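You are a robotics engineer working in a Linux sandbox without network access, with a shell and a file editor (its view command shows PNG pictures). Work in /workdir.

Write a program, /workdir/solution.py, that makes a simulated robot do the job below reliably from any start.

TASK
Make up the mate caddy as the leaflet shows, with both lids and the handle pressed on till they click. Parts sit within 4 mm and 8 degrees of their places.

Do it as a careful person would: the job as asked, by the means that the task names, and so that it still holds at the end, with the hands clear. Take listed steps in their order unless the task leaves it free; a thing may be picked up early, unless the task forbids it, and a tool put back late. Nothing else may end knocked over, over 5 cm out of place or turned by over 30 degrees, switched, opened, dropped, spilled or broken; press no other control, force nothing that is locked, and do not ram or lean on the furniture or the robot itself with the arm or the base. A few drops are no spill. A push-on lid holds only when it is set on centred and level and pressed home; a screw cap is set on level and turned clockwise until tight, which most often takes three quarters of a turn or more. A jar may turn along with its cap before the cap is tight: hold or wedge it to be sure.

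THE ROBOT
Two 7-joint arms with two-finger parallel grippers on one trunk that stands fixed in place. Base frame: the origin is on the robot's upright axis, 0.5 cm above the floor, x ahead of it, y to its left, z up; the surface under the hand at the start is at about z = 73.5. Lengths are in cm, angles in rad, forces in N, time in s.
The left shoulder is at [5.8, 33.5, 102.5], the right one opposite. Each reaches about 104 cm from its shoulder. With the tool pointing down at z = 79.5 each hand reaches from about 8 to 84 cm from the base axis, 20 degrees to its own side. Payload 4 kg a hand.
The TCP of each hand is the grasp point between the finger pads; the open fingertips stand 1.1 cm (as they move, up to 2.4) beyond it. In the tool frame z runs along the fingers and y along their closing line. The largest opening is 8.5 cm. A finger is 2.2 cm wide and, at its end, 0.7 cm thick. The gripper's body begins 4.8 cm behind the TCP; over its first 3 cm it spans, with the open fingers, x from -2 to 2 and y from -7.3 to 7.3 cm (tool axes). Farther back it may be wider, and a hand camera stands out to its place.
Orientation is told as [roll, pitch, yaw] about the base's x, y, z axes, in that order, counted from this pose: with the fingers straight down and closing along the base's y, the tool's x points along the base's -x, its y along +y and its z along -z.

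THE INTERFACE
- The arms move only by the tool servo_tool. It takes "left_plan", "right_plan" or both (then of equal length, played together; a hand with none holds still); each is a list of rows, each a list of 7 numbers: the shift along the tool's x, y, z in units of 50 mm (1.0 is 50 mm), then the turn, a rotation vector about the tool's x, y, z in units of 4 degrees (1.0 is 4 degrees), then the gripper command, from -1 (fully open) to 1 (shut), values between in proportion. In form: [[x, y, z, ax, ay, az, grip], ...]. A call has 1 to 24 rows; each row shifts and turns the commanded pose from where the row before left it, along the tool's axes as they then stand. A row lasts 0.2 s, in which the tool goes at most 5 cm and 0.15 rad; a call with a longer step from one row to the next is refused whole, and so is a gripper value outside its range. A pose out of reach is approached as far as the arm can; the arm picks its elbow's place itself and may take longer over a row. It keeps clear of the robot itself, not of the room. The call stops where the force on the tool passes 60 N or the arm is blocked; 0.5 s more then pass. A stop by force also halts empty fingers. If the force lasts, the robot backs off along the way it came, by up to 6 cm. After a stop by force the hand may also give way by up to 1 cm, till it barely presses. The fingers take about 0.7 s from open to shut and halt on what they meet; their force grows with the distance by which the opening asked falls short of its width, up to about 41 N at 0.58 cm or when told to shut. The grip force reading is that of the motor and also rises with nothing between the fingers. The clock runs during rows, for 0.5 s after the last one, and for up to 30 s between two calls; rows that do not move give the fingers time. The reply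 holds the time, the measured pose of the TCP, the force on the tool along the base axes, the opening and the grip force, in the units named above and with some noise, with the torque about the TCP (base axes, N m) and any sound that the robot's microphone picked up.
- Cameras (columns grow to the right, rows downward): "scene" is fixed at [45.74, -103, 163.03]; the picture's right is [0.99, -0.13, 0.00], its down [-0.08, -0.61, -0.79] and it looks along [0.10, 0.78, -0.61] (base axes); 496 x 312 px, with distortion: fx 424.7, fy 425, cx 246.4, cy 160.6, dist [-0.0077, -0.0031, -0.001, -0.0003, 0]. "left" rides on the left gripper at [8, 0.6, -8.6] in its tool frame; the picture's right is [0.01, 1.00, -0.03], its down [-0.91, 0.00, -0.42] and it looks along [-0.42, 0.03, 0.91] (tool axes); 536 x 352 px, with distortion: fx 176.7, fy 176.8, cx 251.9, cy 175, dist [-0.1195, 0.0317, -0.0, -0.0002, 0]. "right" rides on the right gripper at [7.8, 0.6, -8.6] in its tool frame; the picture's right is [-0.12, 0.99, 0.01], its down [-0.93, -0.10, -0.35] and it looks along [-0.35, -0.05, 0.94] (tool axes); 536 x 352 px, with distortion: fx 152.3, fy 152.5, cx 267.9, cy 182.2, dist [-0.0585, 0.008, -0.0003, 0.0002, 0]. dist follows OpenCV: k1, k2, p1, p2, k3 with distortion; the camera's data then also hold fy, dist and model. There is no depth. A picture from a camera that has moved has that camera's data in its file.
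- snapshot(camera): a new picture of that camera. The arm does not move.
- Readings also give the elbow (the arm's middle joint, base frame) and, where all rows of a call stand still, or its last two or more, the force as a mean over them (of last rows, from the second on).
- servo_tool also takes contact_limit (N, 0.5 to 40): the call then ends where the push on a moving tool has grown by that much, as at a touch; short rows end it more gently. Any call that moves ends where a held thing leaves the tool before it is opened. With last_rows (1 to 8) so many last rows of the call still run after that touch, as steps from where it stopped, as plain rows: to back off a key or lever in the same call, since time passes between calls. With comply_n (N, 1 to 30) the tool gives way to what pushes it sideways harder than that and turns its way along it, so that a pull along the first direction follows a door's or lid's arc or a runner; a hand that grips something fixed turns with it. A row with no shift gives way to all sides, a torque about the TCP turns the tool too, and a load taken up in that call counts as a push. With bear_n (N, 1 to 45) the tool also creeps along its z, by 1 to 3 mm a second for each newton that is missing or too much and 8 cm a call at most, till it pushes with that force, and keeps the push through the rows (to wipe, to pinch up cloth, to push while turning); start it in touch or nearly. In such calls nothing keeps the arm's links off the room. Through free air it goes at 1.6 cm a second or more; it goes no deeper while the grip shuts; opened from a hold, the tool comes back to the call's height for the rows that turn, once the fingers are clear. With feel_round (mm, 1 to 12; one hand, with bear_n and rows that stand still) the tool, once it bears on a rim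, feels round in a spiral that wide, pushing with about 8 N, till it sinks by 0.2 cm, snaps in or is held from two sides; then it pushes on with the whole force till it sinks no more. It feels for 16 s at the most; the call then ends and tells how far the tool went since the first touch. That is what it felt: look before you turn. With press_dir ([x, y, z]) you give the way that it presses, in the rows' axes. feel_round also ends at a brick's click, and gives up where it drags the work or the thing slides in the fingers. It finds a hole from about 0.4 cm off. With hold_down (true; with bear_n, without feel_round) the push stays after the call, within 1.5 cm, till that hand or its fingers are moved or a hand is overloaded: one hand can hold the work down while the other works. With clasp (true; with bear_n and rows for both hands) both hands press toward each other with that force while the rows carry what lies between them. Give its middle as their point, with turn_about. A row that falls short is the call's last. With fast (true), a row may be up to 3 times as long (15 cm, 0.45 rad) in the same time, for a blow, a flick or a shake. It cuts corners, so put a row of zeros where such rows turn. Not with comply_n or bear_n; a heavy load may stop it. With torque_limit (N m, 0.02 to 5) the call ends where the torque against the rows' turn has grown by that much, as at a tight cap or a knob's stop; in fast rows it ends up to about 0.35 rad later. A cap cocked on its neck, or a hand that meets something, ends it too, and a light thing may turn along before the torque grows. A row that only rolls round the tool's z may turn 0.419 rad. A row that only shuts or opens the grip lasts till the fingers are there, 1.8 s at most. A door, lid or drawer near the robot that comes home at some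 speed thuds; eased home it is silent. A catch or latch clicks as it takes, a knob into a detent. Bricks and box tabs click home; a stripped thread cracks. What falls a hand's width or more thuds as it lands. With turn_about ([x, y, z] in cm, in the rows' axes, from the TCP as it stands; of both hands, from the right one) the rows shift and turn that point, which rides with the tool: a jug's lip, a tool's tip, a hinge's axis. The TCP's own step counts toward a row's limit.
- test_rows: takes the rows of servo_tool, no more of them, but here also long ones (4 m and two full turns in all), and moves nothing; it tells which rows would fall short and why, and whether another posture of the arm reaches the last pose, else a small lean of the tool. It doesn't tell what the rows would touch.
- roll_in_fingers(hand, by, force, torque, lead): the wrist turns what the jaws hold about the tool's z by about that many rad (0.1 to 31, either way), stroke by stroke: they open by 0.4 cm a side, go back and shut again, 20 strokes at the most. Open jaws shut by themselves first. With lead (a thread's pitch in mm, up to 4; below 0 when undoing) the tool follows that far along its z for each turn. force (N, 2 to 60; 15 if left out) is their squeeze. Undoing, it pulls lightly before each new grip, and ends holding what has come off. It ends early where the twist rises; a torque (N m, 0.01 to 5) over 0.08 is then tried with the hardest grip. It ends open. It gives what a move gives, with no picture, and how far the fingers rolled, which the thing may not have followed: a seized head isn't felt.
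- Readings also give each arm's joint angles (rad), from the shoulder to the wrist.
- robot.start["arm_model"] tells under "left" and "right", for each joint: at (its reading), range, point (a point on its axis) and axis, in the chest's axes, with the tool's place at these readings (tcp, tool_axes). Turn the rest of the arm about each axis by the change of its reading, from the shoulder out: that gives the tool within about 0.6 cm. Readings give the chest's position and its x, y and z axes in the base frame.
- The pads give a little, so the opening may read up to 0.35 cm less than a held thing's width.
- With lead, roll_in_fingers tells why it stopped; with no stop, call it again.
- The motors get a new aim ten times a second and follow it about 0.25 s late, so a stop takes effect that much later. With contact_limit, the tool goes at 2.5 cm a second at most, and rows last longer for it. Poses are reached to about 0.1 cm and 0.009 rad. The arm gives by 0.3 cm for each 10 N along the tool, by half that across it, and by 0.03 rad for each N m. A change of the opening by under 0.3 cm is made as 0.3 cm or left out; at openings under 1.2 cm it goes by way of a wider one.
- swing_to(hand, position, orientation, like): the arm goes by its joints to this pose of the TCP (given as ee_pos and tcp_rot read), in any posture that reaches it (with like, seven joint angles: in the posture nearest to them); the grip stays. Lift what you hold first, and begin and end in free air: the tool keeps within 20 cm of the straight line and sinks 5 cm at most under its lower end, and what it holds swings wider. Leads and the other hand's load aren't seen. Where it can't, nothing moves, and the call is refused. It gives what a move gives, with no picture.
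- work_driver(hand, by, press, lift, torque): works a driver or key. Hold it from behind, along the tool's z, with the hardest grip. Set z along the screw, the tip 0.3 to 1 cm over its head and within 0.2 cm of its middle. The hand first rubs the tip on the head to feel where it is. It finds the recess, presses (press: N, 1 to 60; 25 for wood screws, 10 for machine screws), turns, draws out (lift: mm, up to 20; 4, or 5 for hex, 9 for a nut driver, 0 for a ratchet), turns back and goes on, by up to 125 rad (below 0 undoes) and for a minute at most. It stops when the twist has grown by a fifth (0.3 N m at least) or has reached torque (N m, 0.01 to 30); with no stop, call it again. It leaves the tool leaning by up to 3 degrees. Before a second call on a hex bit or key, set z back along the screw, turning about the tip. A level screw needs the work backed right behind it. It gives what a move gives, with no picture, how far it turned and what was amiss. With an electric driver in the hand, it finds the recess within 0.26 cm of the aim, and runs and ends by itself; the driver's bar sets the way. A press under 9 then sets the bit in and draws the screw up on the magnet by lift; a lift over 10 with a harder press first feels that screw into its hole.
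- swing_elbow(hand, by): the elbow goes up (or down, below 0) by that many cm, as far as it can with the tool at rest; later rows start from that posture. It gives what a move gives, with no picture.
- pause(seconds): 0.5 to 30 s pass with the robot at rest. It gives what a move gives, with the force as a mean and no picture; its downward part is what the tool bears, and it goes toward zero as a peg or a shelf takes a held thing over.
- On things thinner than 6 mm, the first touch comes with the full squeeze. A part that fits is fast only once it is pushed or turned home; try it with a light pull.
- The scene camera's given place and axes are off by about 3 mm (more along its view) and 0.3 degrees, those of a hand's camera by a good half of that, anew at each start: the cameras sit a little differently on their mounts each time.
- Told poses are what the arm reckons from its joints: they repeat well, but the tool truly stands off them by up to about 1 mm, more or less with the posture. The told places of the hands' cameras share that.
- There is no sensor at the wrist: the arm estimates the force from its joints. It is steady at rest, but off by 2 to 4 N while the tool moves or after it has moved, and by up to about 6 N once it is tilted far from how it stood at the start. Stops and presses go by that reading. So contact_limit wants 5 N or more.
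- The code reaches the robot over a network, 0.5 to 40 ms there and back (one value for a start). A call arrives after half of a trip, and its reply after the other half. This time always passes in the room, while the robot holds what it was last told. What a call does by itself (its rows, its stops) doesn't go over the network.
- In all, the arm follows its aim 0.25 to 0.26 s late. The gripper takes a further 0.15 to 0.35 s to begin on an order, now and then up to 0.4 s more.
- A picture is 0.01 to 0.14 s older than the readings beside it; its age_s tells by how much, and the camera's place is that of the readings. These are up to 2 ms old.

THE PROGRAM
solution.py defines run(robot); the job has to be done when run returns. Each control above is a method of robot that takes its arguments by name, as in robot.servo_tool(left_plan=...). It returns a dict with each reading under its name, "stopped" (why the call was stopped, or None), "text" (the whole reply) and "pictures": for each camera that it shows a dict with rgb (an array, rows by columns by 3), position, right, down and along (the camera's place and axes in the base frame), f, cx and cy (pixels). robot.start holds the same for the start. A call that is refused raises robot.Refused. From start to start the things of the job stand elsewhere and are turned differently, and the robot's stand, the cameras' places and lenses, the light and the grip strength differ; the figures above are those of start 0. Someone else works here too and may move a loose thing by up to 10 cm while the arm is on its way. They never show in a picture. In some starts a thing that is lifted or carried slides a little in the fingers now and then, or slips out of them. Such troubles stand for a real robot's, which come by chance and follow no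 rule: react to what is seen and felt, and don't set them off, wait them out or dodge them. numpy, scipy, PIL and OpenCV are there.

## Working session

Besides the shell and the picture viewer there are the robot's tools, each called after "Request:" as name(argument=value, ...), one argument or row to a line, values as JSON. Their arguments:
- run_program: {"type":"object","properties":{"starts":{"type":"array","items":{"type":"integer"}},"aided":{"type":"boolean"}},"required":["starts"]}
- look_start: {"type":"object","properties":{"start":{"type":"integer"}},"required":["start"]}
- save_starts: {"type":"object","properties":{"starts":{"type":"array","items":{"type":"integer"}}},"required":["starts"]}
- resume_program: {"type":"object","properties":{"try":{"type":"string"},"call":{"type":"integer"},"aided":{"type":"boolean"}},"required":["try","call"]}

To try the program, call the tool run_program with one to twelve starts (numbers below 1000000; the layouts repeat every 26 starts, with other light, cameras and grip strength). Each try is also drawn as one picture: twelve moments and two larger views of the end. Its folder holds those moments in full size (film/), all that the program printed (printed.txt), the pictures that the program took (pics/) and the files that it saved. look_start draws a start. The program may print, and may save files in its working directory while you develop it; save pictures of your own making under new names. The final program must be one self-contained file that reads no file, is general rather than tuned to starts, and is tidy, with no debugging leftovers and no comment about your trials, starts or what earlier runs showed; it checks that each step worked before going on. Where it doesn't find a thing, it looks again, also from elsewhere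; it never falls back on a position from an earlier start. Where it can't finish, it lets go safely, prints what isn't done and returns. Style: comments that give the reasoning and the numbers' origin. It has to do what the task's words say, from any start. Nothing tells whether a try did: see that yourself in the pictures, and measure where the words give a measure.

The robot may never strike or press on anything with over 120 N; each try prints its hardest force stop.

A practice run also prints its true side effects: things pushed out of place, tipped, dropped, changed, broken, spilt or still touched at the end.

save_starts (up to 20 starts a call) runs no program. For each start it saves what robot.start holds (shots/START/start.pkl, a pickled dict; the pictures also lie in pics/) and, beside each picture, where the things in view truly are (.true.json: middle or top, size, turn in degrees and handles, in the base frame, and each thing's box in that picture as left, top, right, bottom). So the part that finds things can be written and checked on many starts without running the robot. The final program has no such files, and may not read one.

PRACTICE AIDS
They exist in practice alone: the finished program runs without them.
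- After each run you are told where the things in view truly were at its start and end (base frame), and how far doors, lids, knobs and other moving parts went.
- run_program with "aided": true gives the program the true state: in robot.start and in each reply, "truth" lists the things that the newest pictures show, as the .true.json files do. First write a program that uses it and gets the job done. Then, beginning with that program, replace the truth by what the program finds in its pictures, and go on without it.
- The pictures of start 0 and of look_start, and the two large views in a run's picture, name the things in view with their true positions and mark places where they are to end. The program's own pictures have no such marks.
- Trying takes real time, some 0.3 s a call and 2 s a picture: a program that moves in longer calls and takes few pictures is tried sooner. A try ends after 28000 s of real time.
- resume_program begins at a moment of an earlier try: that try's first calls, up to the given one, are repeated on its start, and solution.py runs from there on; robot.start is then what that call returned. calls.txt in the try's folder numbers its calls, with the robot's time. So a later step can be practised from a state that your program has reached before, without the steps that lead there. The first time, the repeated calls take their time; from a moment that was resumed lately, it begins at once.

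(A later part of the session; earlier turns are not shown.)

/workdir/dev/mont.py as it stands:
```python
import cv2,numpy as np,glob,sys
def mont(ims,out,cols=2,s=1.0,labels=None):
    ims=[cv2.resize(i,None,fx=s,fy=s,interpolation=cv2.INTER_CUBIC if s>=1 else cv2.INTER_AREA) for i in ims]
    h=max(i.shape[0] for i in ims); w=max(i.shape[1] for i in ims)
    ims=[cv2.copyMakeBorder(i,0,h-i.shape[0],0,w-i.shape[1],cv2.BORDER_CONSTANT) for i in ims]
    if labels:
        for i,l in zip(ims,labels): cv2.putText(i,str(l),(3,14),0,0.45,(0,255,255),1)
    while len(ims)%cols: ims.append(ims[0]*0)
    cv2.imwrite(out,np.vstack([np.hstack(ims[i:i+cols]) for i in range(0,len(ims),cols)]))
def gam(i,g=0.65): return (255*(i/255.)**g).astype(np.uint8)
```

```bash
cd /workdir/dev && python sum.py 027 24
```

```text
### 027_start71 ['The caddy is made up.', 'END real 1240 cpu 137'] {} {}
### 027_start72 ['The caddy is made up.', 'END real 1361 cpu 162'] {'bombilla': 3} {}
   bombilla: it leans in its tube
   bombilla: it leans in its tube
### 027_start73 ['The caddy is made up.', 'END real 1555 cpu 169'] {'bombilla': 3} {}
   bombilla: it leans in its tube
   bombilla: it leans in its tube
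### 027_start74 ['The caddy is made up.', 'END real 1201 cpu 136'] {'bombilla': 2} {}
   bombilla: it leans in its tube
### 027_start75 ['The caddy is made up.', 'END real 1159 cpu 139'] {} {}
### 027_start76 ['The caddy is made up.', 'END real 1187 cpu 139'] {} {}
    MOVED sugar tin lid [40.7, -32.3, 74.4] -16.0 0 -> [33.4, -38.7, 74.4] -16.0 0
   sugar tin lid: it has been moved
### 027_start77 ['The caddy is made up.', 'END real 1105 cpu 131'] {} {}
   REFUSED swing_to it found no way there; nothing moved
### 027_start79 ['The caddy is made up.', 'END real 2515 cpu 413'] {'sugar tin lid': 17, 'bombilla': 4, 'caddy handle': 9} {}
    load [83] sugar tin lid: 0.18(240)/0.28 d 1.37 err [ 0.25 1.09 -0.48] lean 3.4/0 BIGERR cpu 0.3
    insp [83] sugar tin: 0.23(166)/0.34 d 0.76 err [-0.51 0.3 0.42] lean 0.9/0 BIGERR cpu 0.2
    load [85] sugar tin lid: 0.17(259)/0.20 d 0.28 err [ 0.25 1.31 -0.63] lean 1.1/3 BIGERR cpu 0.3
    insp [85] sugar tin: 0.22(143)/0.25 d 0.21 err [-0.44 0.39 0.42] lean 0.0/0 BIGERR cpu 0.2
    insp [89] sugar tin: 0.19(263)/0.24 d 0.52 err [-0.03 0.02 0.35] lean 0.0/0 BIGERR cpu 0.3
    insp [91] sugar tin: 0.17(157)/0.20 d 0.41 err [-0.35 0.21 0.4 ] lean 0.0/0 BIGERR cpu 0.2
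    insp [93] sugar tin: 0.21(159)/0.23 d 0.25 err [-0.46 0.39 0.39] lean 0.0/0 BIGERR cpu 0.2
    insp [95] sugar tin: 0.21(155)/0.24 d 0.04 err [-0.48 0.42 0.4 ] lean 0.0/0 BIGERR cpu 0.2
    insp [99] sugar tin: 0.17(286)/0.23 d 0.56 err [-0.67 0.09 0.64] lean 1.4/0 BIGERR cpu 0.4
    insp [101] sugar tin: 0.20(152)/0.21 d 0.21 err [-0.73 0.06 0.72] lean 0.0/0 BIGERR cpu 0.2
    insp [103] sugar tin: 0.20(151)/0.24 d 0.11 err [-0.91 -0.03 0.76] lean 0.0/0 BIGERR cpu 0.2
    insp [105] sugar tin: 0.20(154)/0.26 d 0.05 err [-0.95 -0.04 0.79] lean 0.0/0 BIGERR cpu 0.2
   sugar tin lid: it won't go in
   == set_down sugar tin lid
    RECOVER [113] sugar tin lid: 0.58(456)/0.58 d 0.20 err [ 0.02 -0.03 0.19] lean 0.4/0 cpu 3.9
    track [115] sugar tin lid: 0.25(325)/0.28 d 0.16 err [ 0.02 -0.01 0.35] lean 0.6/0 BIGERR cpu 0.3
    track [117] sugar tin lid: 0.29(288)/0.29 d 0.09 err [ 0.06 -0.05 0.42] lean 0.6/0 BIGERR cpu 0.2
    track [119] sugar tin lid: 0.28(226)/0.28 d 0.02 err [ 0.07 -0.04 0.4 ] lean 0.5/0 BIGERR cpu 0.3
    insp [123] sugar tin: 0.22(183)/0.25 d 0.15 err [-0.93 0.06 0.8 ] lean 0.0/0 BIGERR cpu 0.2
    insp [125] sugar tin: 0.24(143)/0.29 d 0.11 err [-1.03 0.02 0.82] lean 0.0/0 BIGERR cpu 0.2
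    insp [129] sugar tin: 0.13(301)/0.18 d 0.21 err [-1.21 0. 0.87] lean 0.0/0 BIGERR cpu 0.3
    insp [131] sugar tin: 0.26(143)/0.26 d 0.13 err [-1.27 0.03 0.9 ] lean 0.0/0 BIGERR cpu 0.2
    insp [133] sugar tin: 0.21(145)/0.22 d 0.05 err [-1.2 0.04 0.91] lean 0.0/0 BIGERR cpu 0.2
    insp [137] sugar tin: 0.14(292)/0.22 d 0.81 err [-0.92 0.29 1.29] lean 5.3/0 BIGERR cpu 0.3
   ... 67
### 027_start80 ['The caddy is made up.', 'END real 1148 cpu 143'] {} {'mate gourd': 0.27}
    stock sugar tin err [0.08 0.11 0.41] lean 0.0/0 BIGERR
    stock sugar tin lid err [0.15 0.12 0.3 ] lean 0.0/0 BIGERR
    MOVED yerba tin [41.7, 29.8, 77.5] 72.0 0 -> [46.8, 30.4, 77.5] 68.0 0
   yerba tin: it has been moved
    track [53] sugar tin: 0.31(231)/0.31 d 0.23 err [0.22 0.17 0.23] lean 0.0/0 BIGERR cpu 0.4
    track [143] mate caddy box: 0.26(1765)/0.26 d 0.12 err [0.11 0.24 0.29] lean 0.0/0 dyaw 0.3 BIGERR cpu 3.2
    insp [143] well plate: 0.48(628)/0.48 d 0.07 err [0.12 0.23 0.33] lean 0.0/0 dyaw 0.2 BIGERR cpu 0.6
    insp [143] sugar tin lid: 0.53(580)/0.54 d 0.12 err [0.04 0.14 0.33] lean 0.0/0 BIGERR cpu 0.4
### 027_start81 ['The caddy is made up.', 'END real 1227 cpu 136'] {} {}
    MOVED yerba tin [76.9, 11.6, 77.3] 130.0 0 -> [81.6, 7.9, 77.3] 130.0 0
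    MOVED yerba tin [81.6, 7.9, 77.3] 130.0 0 -> [84.6, 5.7, 77.3] 129.0 0
   yerba tin: it has been moved
### 027_start82 ['The caddy is made up.', 'END real 1464 cpu 217'] {} {}
### 027_start83 ['The caddy is made up.', 'END real 1204 cpu 138'] {} {}
    MOVED yerba tin [62.0, 15.4, 76.7] 140.0 0 -> [67.3, 18.0, 76.7] 140.0 0
    MOVED yerba tin [67.3, 18.0, 76.7] 140.0 0 -> [70.1, 19.2, 76.7] 141.0 0
   yerba tin: it has been moved
```

```bash
cd /workdir/runs/027_start79 && grep -v "^   #" printed.txt | cut -c1-170 | sed -n 1,260p | grep -v "side \[" | head -230
```

```text
SURVEY table 74.37 scale 1.035
   stock yerba tin err [-0.    0.04 -0.08] lean 0.0/0
   stock mate caddy box err [-0.03 -0.06 -0.02] lean 0.0/0 dyaw -0.4
   stock mate gourd err [ 0.   -0.04  0.02] lean 0.0/0
   stock parts board at [ 68.11 -37.89  74.99] lean 0.0
   stock leaflet err [-2.1   0.07  0.28] lean 0.0/0 dyaw -0.2 
   stock well plate err [-0.   -0.04  0.03] lean 0.2/0 dyaw 0.0
   stock sugar tin err [ 0.04 -0.07  0.14] lean 0.0/0
   stock yerba tin lid err [-0.05  0.    0.14] lean 0.0/0
   stock sugar tin lid err [-0.03  0.03  0.17] lean 0.0/0
   stock caddy handle err [-0.1   0.03 -0.01] lean 0.0/0 dyaw 0.3
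   stock bombilla err [-0.02 -0.04 -0.04] lean 0.0/0
PLAN well plate left [57.0] lean 0 0 cost -0.07 final True  cpu 0.1
== take well plate
      track [19] well plate: 0.49(388)/0.49 d 0.13 err [-0.04 -0.02  0.13] lean 0.2/0 dyaw -0.0 cpu 0.3
      track [21] well plate: 0.43(355)/0.43 d 0.06 err [-0.07 -0.05  0.14] lean 0.1/0 dyaw -0.0 cpu 0.3
      track [23] well plate: 0.46(316)/0.16 d 0.05 err [-0.07 -0.06  0.12] lean 0.3/0 dyaw 0.0 cpu 0.3
      load [25] well plate: 0.45(297)/0.45 d 0.06 err [-0.01 -0.07  0.11] lean 0.2/0 dyaw 0.0 cpu 0.3
== insert well plate
      load [27] well plate: 0.46(297)/0.46 d 0.08 err [-0.03 -0.03  0.08] lean 0.1/0 dyaw -0.5 cpu 0.3
      track [27] mate caddy box: 0.33(458)/0.05 d 0.08 err [-0.04 -0.09  0.04] lean 0.0/0 dyaw -0.3 cpu 0.6
      load [29] well plate: 0.50(298)/0.50 d 0.04 err [-0.06 -0.02  0.1 ] lean 0.1/0 dyaw -0.5 cpu 0.3
      track [29] mate caddy box: 0.31(366)/0.04 d 0.09 err [-0.   -0.07 -0.01] lean 0.0/0 dyaw -0.2 cpu 0.6
      free 0.51/0.13
      track [31] mate caddy box: 0.37(478)/0.38 d 0.14 err [-0.09 -0.11  0.07] lean 0.0/0 dyaw -0.3 cpu 0.7
      insp [31] well plate: 0.50(300)/0.52 d 0.15 err [-0.08  0.02 -0.01] lean 0.0/0 dyaw -0.1 cpu 0.2
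RESULT well plate True seen [-0.08 -0.01 -0.02] 0.0 true [0.04 0.04 0.06] 0
PLAN yerba tin left [1.0] lean 10 10 cost 0.44 final True  cpu 0.2
== take yerba tin
      track [33] yerba tin: 0.29(113)/0.29 d 0.09 err [-0.01 -0.05 -0.1 ] lean 0.0/0 cpu 0.2
      track [35] yerba tin: 0.29(131)/0.29 d 0.08 err [-0.04 -0.12 -0.09] lean 0.0/0 cpu 0.2
      track [37] yerba tin: 0.28(145)/0.29 d 0.06 err [-0.1  -0.14 -0.09] lean 0.0/0 cpu 0.2
      load [39] yerba tin: 0.28(133)/0.29 d 0.09 err [-0.05 -0.12 -0.04] lean 0.2/0 cpu 0.1
== insert yerba tin
      load [41] yerba tin: 0.30(132)/0.31 d 0.02 err [-0.01 -0.03 -0.03] lean 0.1/0 cpu 0.2
      track [41] mate caddy box: 0.31(354)/0.31 d 0.13 err [-0.13 -0.05 -0.02] lean 0.0/0 dyaw -0.2 cpu 0.7
      insp [41] well plate: 0.55(134)/0.58 d 0.15 err [-0.    0.04 -0.08] lean 0.0/0 dyaw -0.1 cpu 0.1
      load [43] yerba tin: 0.29(133)/0.29 d 0.02 err [-0.08 -0.02 -0.04] lean 0.2/0 cpu 0.2
      track [43] mate caddy box: 0.24(313)/0.29 d 0.18 err [-0.02  0.07 -0.02] lean 0.0/0 dyaw -0.1 cpu 0.6
      insp [43] well plate: 0.44(127)/0.47 d 0.17 err [ 0.03  0.02 -0.06] lean 0.0/0 dyaw -0.1 cpu 0.1
      free 0.27/0.16
      track [45] mate caddy box: 0.36(335)/0.36 d 0.09 err [-0.04  0.09 -0.05] lean 0.0/0 dyaw -0.3 cpu 0.7
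      insp [45] yerba tin: 0.27(124)/0.28 d 0.03 err [-0.07 -0.1  -0.06] lean 0.0/0 cpu 0.1
RESULT yerba tin True seen [0.08 0.2  0.04] 0.0 true [-0.02  0.14  0.02] 0
PLAN sugar tin left [2.0] lean 10 10 cost 0.34 final True  cpu 0.1
== take sugar tin
      track [47] sugar tin: 0.25(147)/0.26 d 0.25 err [-0.01  0.01 -0.09] lean 0.0/0 cpu 0.2
      track [49] sugar tin: 0.26(134)/0.06 d 0.06 err [ 0.05 -0.02 -0.08] lean 0.0/0 cpu 0.2
      track [51] sugar tin: 0.26(134)/0.26 d 0.07 err [ 0.12 -0.03 -0.08] lean 0.0/0 cpu 0.2
      load [53] sugar tin: 0.27(112)/0.28 d 0.12 err [ 0.01 -0.06  0.04] lean 0.8/0 cpu 0.2
== insert sugar tin
      load [55] sugar tin: 0.32(116)/0.33 d 0.06 err [ 0.02 -0.04 -0.03] lean 0.2/1 cpu 0.2
      track [55] mate caddy box: 0.29(457)/0.29 d 0.27 err [ 0.12 -0.04  0.07] lean 0.0/0 dyaw -0.4 cpu 1.1
      insp [55] well plate: 0.46(236)/0.47 d 0.16 err [ 0.11 -0.03  0.05] lean 0.0/0 dyaw -0.1 cpu 0.2
      load [57] sugar tin: 0.32(113)/0.33 d 0.04 err [ 0.09 -0.06  0.05] lean 0.1/1 cpu 0.2
      track [57] mate caddy box: 0.28(428)/0.29 d 0.04 err [ 0.14 -0.02  0.07] lean 0.0/0 dyaw -0.5 cpu 1.2
      insp [57] well plate: 0.44(224)/0.45 d 0.04 err [ 0.14 -0.02  0.06] lean 0.0/0 dyaw 0.0 cpu 0.2
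      free 0.28/0.14
      track [59] mate caddy box: 0.28(460)/0.28 d 0.04 err [ 0.13 -0.02  0.06] lean 0.0/0 dyaw -0.4 cpu 1.3
      insp [59] sugar tin: 0.23(109)/0.27 d 0.04 err [0.02 0.01 0.04] lean 0.0/0 cpu 0.1
RESULT sugar tin True seen [0.07 0.15 0.02] 0.0 true [0.04 0.25 0.02] 0
PLAN yerba tin lid left [1.0] lean 10 10 cost 0.43 final True  cpu 0.1
== take yerba tin lid
      track [61] yerba tin lid: 0.52(136)/0.52 d 0.11 err [-0.05  0.01  0.02] lean 0.0/0 cpu 0.1
      track [63] yerba tin lid: 0.42(147)/0.43 d 0.07 err [-0.05  0.08  0.03] lean 0.0/0 cpu 0.1
      track [65] yerba tin lid: 0.34(128)/0.34 d 0.01 err [-0.06  0.08  0.04] lean 0.0/0 cpu 0.1
      load [67] yerba tin lid: 0.39(127)/0.41 d 0.10 err [-0.09 -0.02 -0.  ] lean 0.8/0 cpu 0.2
== insert yerba tin lid
      load [69] yerba tin lid: 0.41(125)/0.42 d 0.08 err [0.02 0.   0.06] lean 0.3/1 cpu 0.2
      track [69] mate caddy box: 0.37(477)/0.36 d 0.25 err [-0.1  -0.08  0.03] lean 0.0/0 dyaw -0.4 cpu 1.0
      insp [69] yerba tin: 0.10(48)/0.18 d 0.20 err [-0.01 -0.12  0.03] lean 0.0/0 cpu 0.1
      load [71] yerba tin lid: 0.38(120)/0.38 d 0.06 err [-0.03 -0.06  0.09] lean 0.3/1 cpu 0.2
      track [71] mate caddy box: 0.36(427)/0.36 d 0.07 err [-0.1  -0.04  0.05] lean 0.0/0 dyaw -0.3 cpu 1.1
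      insp [71] yerba tin: 0.19(50)/0.30 d 0.04 err [ 0.02 -0.09  0.05] lean 0.0/0 cpu 0.1
      free 0.37/0.35
      track [73] mate caddy box: 0.38(521)/0.38 d 0.10 err [-0.16  0.04  0.03] lean 0.0/0 dyaw -0.5 cpu 1.2
      insp [73] yerba tin lid: 0.31(135)/0.37 d 0.23 err [-0. -0.  0.] lean 0.0/0 cpu 0.1
RESULT yerba tin lid True seen [-0.24  0.18  0.06] 0.0 true [-0.1   0.08  0.02] 0
PLAN sugar tin lid right [0.0] lean 0 0 cost 0.42 final True  cpu 0.1
== take sugar tin lid
      track [75] sugar tin lid: 0.32(318)/0.32 d 0.22 err [-0.14 -0.04  0.01] lean 0.0/0 cpu 0.2
      track [77] sugar tin lid: 0.29(314)/0.29 d 0.06 err [-0.1  -0.07  0.02] lean 0.0/0 cpu 0.2
      track [79] sugar tin lid: 0.23(227)/0.23 d 0.06 err [-0.07 -0.12  0.02] lean 0.0/0 cpu 0.3
      load [81] sugar tin lid: 0.16(210)/0.15 d 0.05 err [-0.07 -0.09 -0.05] lean 0.2/0 cpu 0.3
== insert sugar tin lid
      load [83] sugar tin lid: 0.18(240)/0.28 d 1.37 err [ 0.25  1.09 -0.48] lean 3.4/0 BIGERR cpu 0.3
      track [83] mate caddy box: 0.15(954)/0.16 d 0.23 err [ 0.04 -0.    0.08] lean 0.0/0 dyaw -0.6 cpu 2.1
      insp [83] sugar tin: 0.23(166)/0.34 d 0.76 err [-0.51  0.3   0.42] lean 0.9/0 BIGERR cpu 0.2
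      load [85] sugar tin lid: 0.17(259)/0.20 d 0.28 err [ 0.25  1.31 -0.63] lean 1.1/3 BIGERR cpu 0.3
      track [85] mate caddy box: 0.16(958)/0.16 d 0.04 err [ 0.02 -0.02  0.09] lean 0.0/0 dyaw -0.6 cpu 1.9
      insp [85] sugar tin: 0.22(143)/0.25 d 0.21 err [-0.44  0.39  0.42] lean 0.0/0 BIGERR cpu 0.2
      load [89] sugar tin lid: 0.07(447)/0.26 d 1.75 err [-0.   -0.07  0.05] lean 8.5/7 cpu 0.6
      track [89] mate caddy box: 0.21(1798)/0.22 d 0.06 err [-0.01 -0.02  0.04] lean 0.0/0 dyaw -0.6 cpu 3.8
      insp [89] sugar tin: 0.19(263)/0.24 d 0.52 err [-0.03  0.02  0.35] lean 0.0/0 BIGERR cpu 0.3
      load [91] sugar tin lid: 0.22(236)/0.22 d 0.18 err [ 0.   -0.03  0.16] lean 0.3/2 cpu 0.3
      track [91] mate caddy box: 0.16(917)/0.17 d 0.07 err [ 0.03 -0.01  0.08] lean 0.0/0 dyaw -0.5 cpu 1.7
      insp [91] sugar tin: 0.17(157)/0.20 d 0.41 err [-0.35  0.21  0.4 ] lean 0.0/0 BIGERR cpu 0.2
      load [93] sugar tin lid: 0.20(225)/0.21 d 0.10 err [0.04 0.04 0.21] lean 0.1/3 cpu 0.2
      track [93] mate caddy box: 0.16(915)/0.17 d 0.12 err [ 0.08 -0.03  0.06] lean 0.0/0 dyaw -0.3 cpu 1.7
      insp [93] sugar tin: 0.21(159)/0.23 d 0.25 err [-0.46  0.39  0.39] lean 0.0/0 BIGERR cpu 0.2
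      load [95] sugar tin lid: 0.23(222)/0.24 d 0.02 err [0.05 0.06 0.29] lean 0.1/3 cpu 0.2
      track [95] mate caddy box: 0.18(909)/0.18 d 0.04 err [ 0.08 -0.04  0.07] lean 0.0/0 dyaw -0.4 cpu 1.8
      insp [95] sugar tin: 0.21(155)/0.24 d 0.04 err [-0.48  0.42  0.4 ] lean 0.0/0 BIGERR cpu 0.2
      load [99] sugar tin lid: 0.27(431)/0.27 d 0.19 err [-0.05 -0.04  0.13] lean 0.1/3 cpu 0.5
      track [99] mate caddy box: 0.23(1845)/0.23 d 0.12 err [0.01 0.01 0.02] lean 0.0/0 dyaw -0.5 cpu 3.3
      insp [99] sugar tin: 0.17(286)/0.23 d 0.56 err [-0.67  0.09  0.64] lean 1.4/0 BIGERR cpu 0.4
      load [101] sugar tin lid: 0.22(232)/0.23 d 0.16 err [0.06 0.05 0.21] lean 0.6/3 cpu 0.2
      track [101] mate caddy box: 0.18(911)/0.18 d 0.12 err [ 0.07 -0.04  0.09] lean 0.0/0 dyaw -0.4 cpu 1.8
      insp [101] sugar tin: 0.20(152)/0.21 d 0.21 err [-0.73  0.06  0.72] lean 0.0/0 BIGERR cpu 0.2
      load [103] sugar tin lid: 0.22(240)/0.25 d 0.05 err [0.06 0.11 0.27] lean 0.4/3 cpu 0.3
      track [103] mate caddy box: 0.19(910)/0.18 d 0.04 err [ 0.04 -0.03  0.09] lean 0.0/0 dyaw -0.5 cpu 1.7
      insp [103] sugar tin: 0.20(151)/0.24 d 0.11 err [-0.91 -0.03  0.76] lean 0.0/0 BIGERR cpu 0.2
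      load [105] sugar tin lid: 0.22(236)/0.23 d 0.03 err [0.09 0.08 0.32] lean 0.5/3 cpu 0.2
      track [105] mate caddy box: 0.18(914)/0.19 d 0.01 err [ 0.03 -0.02  0.09] lean 0.0/0 dyaw -0.5 cpu 1.7
      insp [105] sugar tin: 0.20(154)/0.26 d 0.05 err [-0.95 -0.04  0.79] lean 0.0/0 BIGERR cpu 0.2
sugar tin lid: it won't go in
== set_down sugar tin lid
      load [107] sugar tin lid: 0.19(225)/0.21 d 0.13 err [ 0.02 -0.07  0.27] lean 0.3/2 cpu 0.3
      free 0.26/0.08
== find sugar tin lid
      RECOVER [113] sugar tin lid: 0.58(456)/0.58 d 0.20 err [ 0.02 -0.03  0.19] lean 0.4/0 cpu 3.9
PLAN sugar tin lid right [1.0] lean 10 10 cost 1.78 final True  cpu 0.1
== take sugar tin lid
      track [115] sugar tin lid: 0.25(325)/0.28 d 0.16 err [ 0.02 -0.01  0.35] lean 0.6/0 BIGERR cpu 0.3
      track [117] sugar tin lid: 0.29(288)/0.29 d 0.09 err [ 0.06 -0.05  0.42] lean 0.6/0 BIGERR cpu 0.2
      track [119] sugar tin lid: 0.28(226)/0.28 d 0.02 err [ 0.07 -0.04  0.4 ] lean 0.5/0 BIGERR cpu 0.3
      load [121] sugar tin lid: 0.19(233)/0.20 d 0.07 err [ 0.08 -0.07  0.3 ] lean 0.6/0 cpu 0.3
== insert sugar tin lid
      load [123] sugar tin lid: 0.22(243)/0.22 d 0.05 err [-0.   -0.1   0.25] lean 0.5/1 cpu 0.3
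      track [123] mate caddy box: 0.14(927)/0.16 d 0.18 err [-0.06 -0.01  0.08] lean 0.0/0 dyaw -0.8 cpu 1.8
      insp [123] sugar tin: 0.22(183)/0.25 d 0.15 err [-0.93  0.06  0.8 ] lean 0.0/0 BIGERR cpu 0.2
      load [125] sugar tin lid: 0.22(245)/0.22 d 0.06 err [-0.01 -0.05  0.31] lean 0.2/1 cpu 0.3
      track [125] mate caddy box: 0.16(971)/0.17 d 0.10 err [-0.06  0.01  0.08] lean 0.0/0 dyaw -0.5 cpu 1.8
      insp [125] sugar tin: 0.24(143)/0.29 d 0.11 err [-1.03  0.02  0.82] lean 0.0/0 BIGERR cpu 0.2
      load [129] sugar tin lid: 0.27(390)/0.29 d 0.14 err [-0.   -0.05  0.15] lean 1.0/2 cpu 0.5
      track [129] mate caddy box: 0.20(1760)/0.21 d 0.08 err [-0.06  0.07  0.07] lean 0.0/0 dyaw -0.6 cpu 3.6
      insp [129] sugar tin: 0.13(301)/0.18 d 0.21 err [-1.21  0.    0.87] lean 0.0/0 BIGERR cpu 0.3
      load [131] sugar tin lid: 0.22(240)/0.22 d 0.15 err [ 0.04 -0.09  0.26] lean 0.9/1 cpu 0.3
      track [131] mate caddy box: 0.14(902)/0.16 d 0.12 err [-0.06 -0.02  0.09] lean 0.0/0 dyaw -0.7 cpu 1.8
      insp [131] sugar tin: 0.26(143)/0.26 d 0.13 err [-1.27  0.03  0.9 ] lean 0.0/0 BIGERR cpu 0.2
      load [133] sugar tin lid: 0.22(245)/0.23 d 0.04 err [ 0.02 -0.1   0.28] lean 0.7/1 cpu 0.3
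      track [133] mate caddy box: 0.14(913)/0.18 d 0.05 err [-0.04 -0.    0.1 ] lean 0.0/0 dyaw -0.8 cpu 1.9
      insp [133] sugar tin: 0.21(145)/0.22 d 0.05 err [-1.2   0.04  0.91] lean 0.0/0 BIGERR cpu 0.2
      load [137] sugar tin lid: 0.30(399)/0.31 d 0.17 err [ 0.03 -0.02  0.17] lean 0.9/0 cpu 0.5
      track [137] mate caddy box: 0.20(1745)/0.21 d 0.12 err [-0.04  0.07  0.08] lean 0.0/0 dyaw -0.7 cpu 3.2
      insp [137] sugar tin: 0.14(292)/0.22 d 0.81 err [-0.92  0.29  1.29] lean 5.3/0 BIGERR cpu 0.3
      load [139] sugar tin lid: 0.23(239)/0.22 d 0.18 err [ 0.1  -0.08  0.32] lean 1.0/0 cpu 0.2
      track [139] mate caddy box: 0.14(900)/0.18 d 0.11 err [-0.04 -0.03  0.1 ] lean 0.0/0 dyaw -0.7 cpu 1.9
      insp [139] sugar tin: 0.13(139)/0.26 d 0.24 err [-0.87  0.35  1.26] lean 6.3/0 BIGERR cpu 0.1
      load [141] sugar tin lid: 0.26(240)/0.26 d 0.04 err [ 0.1  -0.12  0.3 ] lean 0.4/1 cpu 0.2
      track [141] mate caddy box: 0.14(895)/0.18 d 0.04 err [-0.03 -0.01  0.09] lean 0.0/0 dyaw -0.8 cpu 1.6
      insp [141] sugar tin: 0.14(140)/0.26 d 0.13 err [-0.77  0.43  1.18] lean 6.5/0 BIGERR cpu 0.1
      load [143] sugar tin lid: 0.19(238)/0.20 d 0.40 err [-0.04 -0.07  0.39] lean 0.6/17 BIGERR cpu 0.3
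      track [143] mate caddy box: 0.13(891)/0.17 d 0.06 err [-0.06  0.    0.1 ] lean 0.0/0 dyaw -0.8 cpu 1.7
      insp [143] sugar tin: 0.08(150)/0.25 d 0.32 err [-0.49  0.44  1.17] lean 7.7/0 BIGERR cpu 0.2
sugar tin lid: it won't go in
== set_down sugar tin lid
      load [145] sugar tin lid: 0.06(205)/0.19 d 0.67 err [0.04 0.12 0.58] lean 18.7/17 BIGERR cpu 0.2
      free 0.48/0.05
== find sugar tin lid
      RECOVER [151] sugar tin lid: 0.55(453)/0.58 d 0.52 err [-0.02 -0.01  0.17] lean 0.4/0 cpu 3.7
PLAN sugar tin lid left [1.0] lean 10 10 cost 2.67 final True  cpu 0.1
== take sugar tin lid
      track [153] sugar tin lid: 0.56(135)/0.57 d 0.02 err [-0.02 -0.02  0.19] lean 0.5/0 cpu 0.2
      track [155] sugar tin lid: 0.54(147)/0.54 d 0.05 err [ 0.   -0.05  0.23] lean 0.5/0 cpu 0.2
      track [157] sugar tin lid: 0.45(129)/0.45 d 0.02 err [ 0.01 -0.04  0.21] lean 0.4/0 cpu 0.2
      load [159] sugar tin lid: 0.29(117)/0.30 d 0.04 err [-0.01 -0.    0.18] lean 0.3/0 cpu 0.2
== insert sugar tin lid
      load [161] sugar tin lid: 0.37(119)/0.37 d 0.07 err [0.03 0.02 0.24] lean 0.5/0 cpu 0.2
      track [161] mate caddy box: 0.32(346)/0.32 d 0.21 err [0.04 0.02 0.08] lean 0.0/0 dyaw -0.4 cpu 0.8
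      insp [161] sugar tin: 0.18(48)/0.19 d 0.74 err [-0.07  0.24  1.14] lean 0.0/0 BIGERR cpu 0.1
      load [163] sugar tin lid: 0.29(115)/0.30 d 0.05 err [ 0.01 -0.06  0.26] lean 0.3/1 cpu 0.2
      track [163] mate caddy box: 0.33(332)/0.33 d 0.06 err [0.04 0.03 0.1 ] lean 0.0/0 dyaw -0.6 cpu 0.8
      insp [163] sugar tin: 0.19(30)/0.24 d 0.16 err [-0.11  0.1   1.17] lean 0.0/0 BIGERR cpu 0.1
      free 0.49/0.16
      track [165] mate caddy box: 0.34(352)/0.34 d 0.05 err [ 0.03 -0.01  0.09] lean 0.0/0 dyaw -0.5 cpu 0.8
      insp [165] sugar tin lid: 0.46(115)/0.49 d 0.08 err [ 0.07 -0.13  0.04] lean 0.0/0 cpu 0.1
RESULT sugar tin lid True seen [-0.03  0.03  0.03] 0.0 true [-0.09 -0.09  0.02] 0
PLAN mate gourd right [0.0] lean 0 0 cost 0.01 final True  cpu 0.2
== take mate gourd
      track [167] mate gourd: 0.12(282)/0.28 d 1.10 err [-0.56  0.9  -0.04] lean 0.0/0 BIGERR cpu 0.3
      track [169] mate gourd: 0.29(272)/0.29 d 0.00 err [-0.56  0.9  -0.04] lean 0.0/0 BIGERR cpu 0.2
      track [171] mate gourd: 0.26(258)/0.27 d 0.18 err [-0.45  1.03 -0.07] lean 0.0/0 BIGERR cpu 0.2
      track [173] mate gourd: 0.21(231)/0.27 d 0.28 err [-0.6   0.8  -0.06] lean 0.0/0 BIGERR cpu 0.2
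      MOVED mate gourd [45.6, 22.1, 78.5] 103.0 0 -> [45.8, 22.3, 78.5] 102.0 0
      load [175] mate gourd: 0.21(203)/0.25 d 0.28 err [-0.61  0.58  0.31] lean 0.1/0 BIGERR cpu 0.2
== insert mate gourd
      load [177] mate gourd: 0.13(213)/0.28 d 0.84 err [-0.03  0.09  0.2 ] lean 1.2/0 cpu 0.2
      track [177] mate caddy box: 0.16(818)/0.19 d 0.15 err [ 0.08 -0.11  0.  ] lean 0.0/0 dyaw -0.5 cpu 1.8
      insp [177] well plate: 0.28(394)/0.28 d 0.22 err [-0.01 -0.13  0.02] lean 0.0/0 dyaw -0.4 cpu 0.3
      load [179] mate gourd: 0.24(212)/0.24 d 0.09 err [0.04 0.07 0.17] lean 0.1/1 cpu 0.3
      track [179] mate caddy box: 0.20(765)/0.20 d 0.11 err [ 0.11 -0.14 -0.  ] lean 0.0/0 dyaw -0.8 cpu 1.9
      insp [179] well plate: 0.28(335)/0.28 d 0.11 err [ 0.08 -0.12  0.04] lean 0.0/0 dyaw -0.5 cpu 0.3
      free 0.23/0.08
      track [181] mate caddy box: 0.20(799)/0.20 d 0.06 err [ 0.07 -0.16  0.01] lean 0.0/0 dyaw -0.9 cpu 1.7
      insp [181] mate gourd: 0.19(244)/0.22 d 0.20 err [-0.03 -0.12 -0.01] lean 0.0/0 cpu 0.2
RESULT mate gourd True seen [0.04 0.14 0.03] 0.0 true [-0.04  0.11  0.02] 0
PLAN bombilla right [0.0] lean 0 0 cost 0.01 final True  cpu 0.2
== take bombilla
      track [183] bombilla: 0.22(248)/0.13 d 0.35 err [-0.22  0.25 -0.06] lean 0.0/0 cpu 0.0
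      track [185] bombilla: 0.23(263)/0.23 d 0.01 err [-0.21  0.25 -0.06] lean 0.0/0 cpu 0.0
      track [187] bombilla: 0.35(164)/0.08 d 0.49 err [ 0.1  -0.14 -0.06] lean 0.0/0 cpu 0.0
      load [189] bombilla: 0.15(165)/0.22 d 0.21 err [ 0.06 -0.19 -0.11] lean 0.7/0 cpu 0.2
== insert bombilla
```

```bash
cd /workdir/dev && cat lab.py v6.py
```

```text
import sys,pickle,glob,time,types,os
sys.path.insert(0,'/workdir/dev')
from mont import *
for _f in sorted(glob.glob('/workdir/dev/src/*.py')): exec(compile(open(_f).read(),_f,'exec'))
exec(open('/workdir/dev/devtail.py').read().split('class Spy')[0])
np.set_printoptions(precision=2,suppress=True,linewidth=200)
class Rec:
    def __init__(s,d):
        if isinstance(d,int): d=sorted(glob.glob(f'/workdir/runs/01[2367]_start{d}'))[-1]
        elif not d.startswith('/'): d='/workdir/runs/'+d
        s.L=pickle.load(open(d+'/log.pkl','rb'))
        s.link=Link(types.SimpleNamespace(start=s.L[0]['reply'])); s.arms=[Arm(s.link,'left'),Arm(s.link,'right')]
        s.cams={n:Camera(*((.17,.003) if n!='scene' else (.4,.006))) for n in('left','right','scene')}
        s.T=s.L[9]['T']; s.sc=true_scale(s.T); s.table=s.T['mate caddy box']['foot_top_z'][0]
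    def view(s,i):
        e=s.L[i]; s.link.readings=e['readings']
        return View(s.cams[e['name']],e['reply']['pictures'][e['name']],np.vstack([a.balls() for a in s.arms]),e.get('table',73.8))
def base(v,S=2):
    im=gam(cv2.resize(np.clip(v.rgb,0,255).astype(np.uint8)[:,:,::-1],None,fx=S,fy=S,interpolation=cv2.INTER_CUBIC))
    m=cv2.resize(np.isfinite(v.arm_range).astype(np.uint8)*(v.arm_range<1e9),None,fx=2*S,fy=2*S,interpolation=cv2.INTER_NEAREST)
    cv2.drawContours(im,cv2.findContours(m,cv2.RETR_LIST,cv2.CHAIN_APPROX_NONE)[0],-1,(255,0,255),1)
    return im
def base(v,S=2):
    im=gam(cv2.resize(np.clip(v.rgb,0,255).astype(np.uint8)[:,:,::-1],None,fx=S,fy=S,interpolation=cv2.INTER_CUBIC))
    return im
def draw(v,things,S=2,blockers=None,im=None):
    if im is None: im=base(v,S)
    for t in things:
        for m in match(t,[v],FINE,things if blockers is None else blockers):
            for p,f in zip(v.project(m.points)[0],m.found()):
                cv2.circle(im,tuple((((p+.5)*S-.5)*16).astype(int).tolist()),16 if S>1 else 8,(0,255,0) if f>.25 else (0,0,255),-1,cv2.LINE_AA,4)
    return im
def crop(v,t,im,S,size=420):
    p,ok=v.project(t.skin(t.pose)); p=np.clip(p,0,v.size); lo,hi=p.min(0),p.max(0); c=(lo+hi)/2; h=(hi-lo).max()*.58
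    k=size/(2*h*S); M=np.array([[k,0,size/2-k*c[0]*S],[0,k,size/2-k*c[1]*S]]); return cv2.warpAffine(im,M,(size,size),flags=cv2.INTER_AREA)
def zoom(v,t,blockers,size=420,also=()):
    p,ok=v.project(t.skin(t.pose)); p=np.clip(p,0,v.size); lo,hi=p.min(0),p.max(0); c=(lo+hi)/2; k=size/(max((hi-lo).max(),10)*1.2)
    M=np.array([[k,0,size/2-k*c[0]],[0,k,size/2-k*c[1]]]); im=gam(cv2.warpAffine(np.clip(v.rgb,0,255).astype(np.uint8)[:,:,::-1].copy(),M,(size,size),flags=cv2.INTER_CUBIC))
    for u in (t,*also):
      for m in match(u,[v],FINE,blockers):
        for p,f in zip(v.project(m.points)[0],m.found()):
            cv2.circle(im,tuple(((M@np.r_[p,1])*16).astype(int).tolist()),14,(0,255,0) if f>.25 else (0,0,255),-1,cv2.LINE_AA,4)
    return im
def true_things(r,T):
    out={}
    for n,sh in SH.items():
        if n in T and n!='leaflet':
            t=Thing(n,sh); t.scale=r.sc; t.pose=true_pose(T[n],r.sc); out[n]=t
    return out
def calibrated(st):
    r=Rec(st); TT=true_things(r,r.T); V=[r.view(i) for i in range(1,14)]
    for n,t in TT.items():
        s=fit(t,V,Belief(t.pose,1,(.2,.2,.2) if n=='well plate' else (1e-4,1e-4,.2)),blockers=list(TT.values())); t.pose=s.pose; t.sup=s.support
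    calibrate([t for n,t in TT.items() if n!='parts board'],V)
    return r,TT,V

def scene_at(r,i):
    e=r.L[i]; S=Scene(r.link,r.arms); S.cameras=r.cams
    for k,t in e['trims'].items(): r.cams[k].trim=t.copy()
    for n,(p,sc,se) in e['poses'].items(): t=S.things[n]; t.pose,t.scale,t.seated=p,sc,se
    S.table,S.edges,S.rest.pose=e['table'],e['edges'],e['rest']
    for ro,p,sc in e.get('holders',[]): h=Thing('holder',HOLDERS[BOMBILLA if ro else HANDLE]); h.pose,h.scale=p,sc; S.holders.append(h)
    r.link.readings=e['readings']
    for a in r.arms:
        a.aim=a.tool; a.load=None
        if a.side in e['loads']: a.load,a.hold=S.things[e['loads'][a.side][0]],e['loads'][a.side][1]
    return S
from lab import *
# usage: size tint (run:name:idx,idx..)...   crops + tint map
ims=[]; sz=int(sys.argv[1]); cols=1280//sz; tint=eval(sys.argv[2])
for a in sys.argv[3:]:
  d,n,I=a.split(':'); r=Rec(d); A=[];B=[]
  for i in eval('['+I+']'):
    v=r.view(i); c=np.array(r.L[max(i,9)]['T'][n]['centre']); sh=SH[n]
    p,ok=v.project(c[None]); p=p[0]
    if not ok[0]: continue
    k=sz/(1.8*length(sh.high-sh.low)*v.focal[0]/apply(v.back,c)[2])
    M=np.array([[k,0,sz/2-k*p[0]],[0,k,sz/2-k*p[1]]]); im=cv2.warpAffine(np.asarray(r.L[i]['reply']['pictures'][r.L[i]['name']]['rgb'],np.uint8)[:,:,::-1].copy(),M,(sz,sz),flags=cv2.INTER_CUBIC)
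    cv2.putText(im,f'{d[9:]}:{i}',(3,12),0,.4,(255,255,0)); A.append(im)
    B.append(cv2.cvtColor((cv2.warpAffine(v.tints[tint],M,(sz,sz))*255).astype(np.uint8),cv2.COLOR_GRAY2BGR))
  for X in A,B: ims+=(X+[A[0]*0]*cols)[:cols]
cv2.imwrite('/tmp/a.png',np.vstack([np.hstack(ims[k:k+cols]) for k in range(0,len(ims),cols)]))
```

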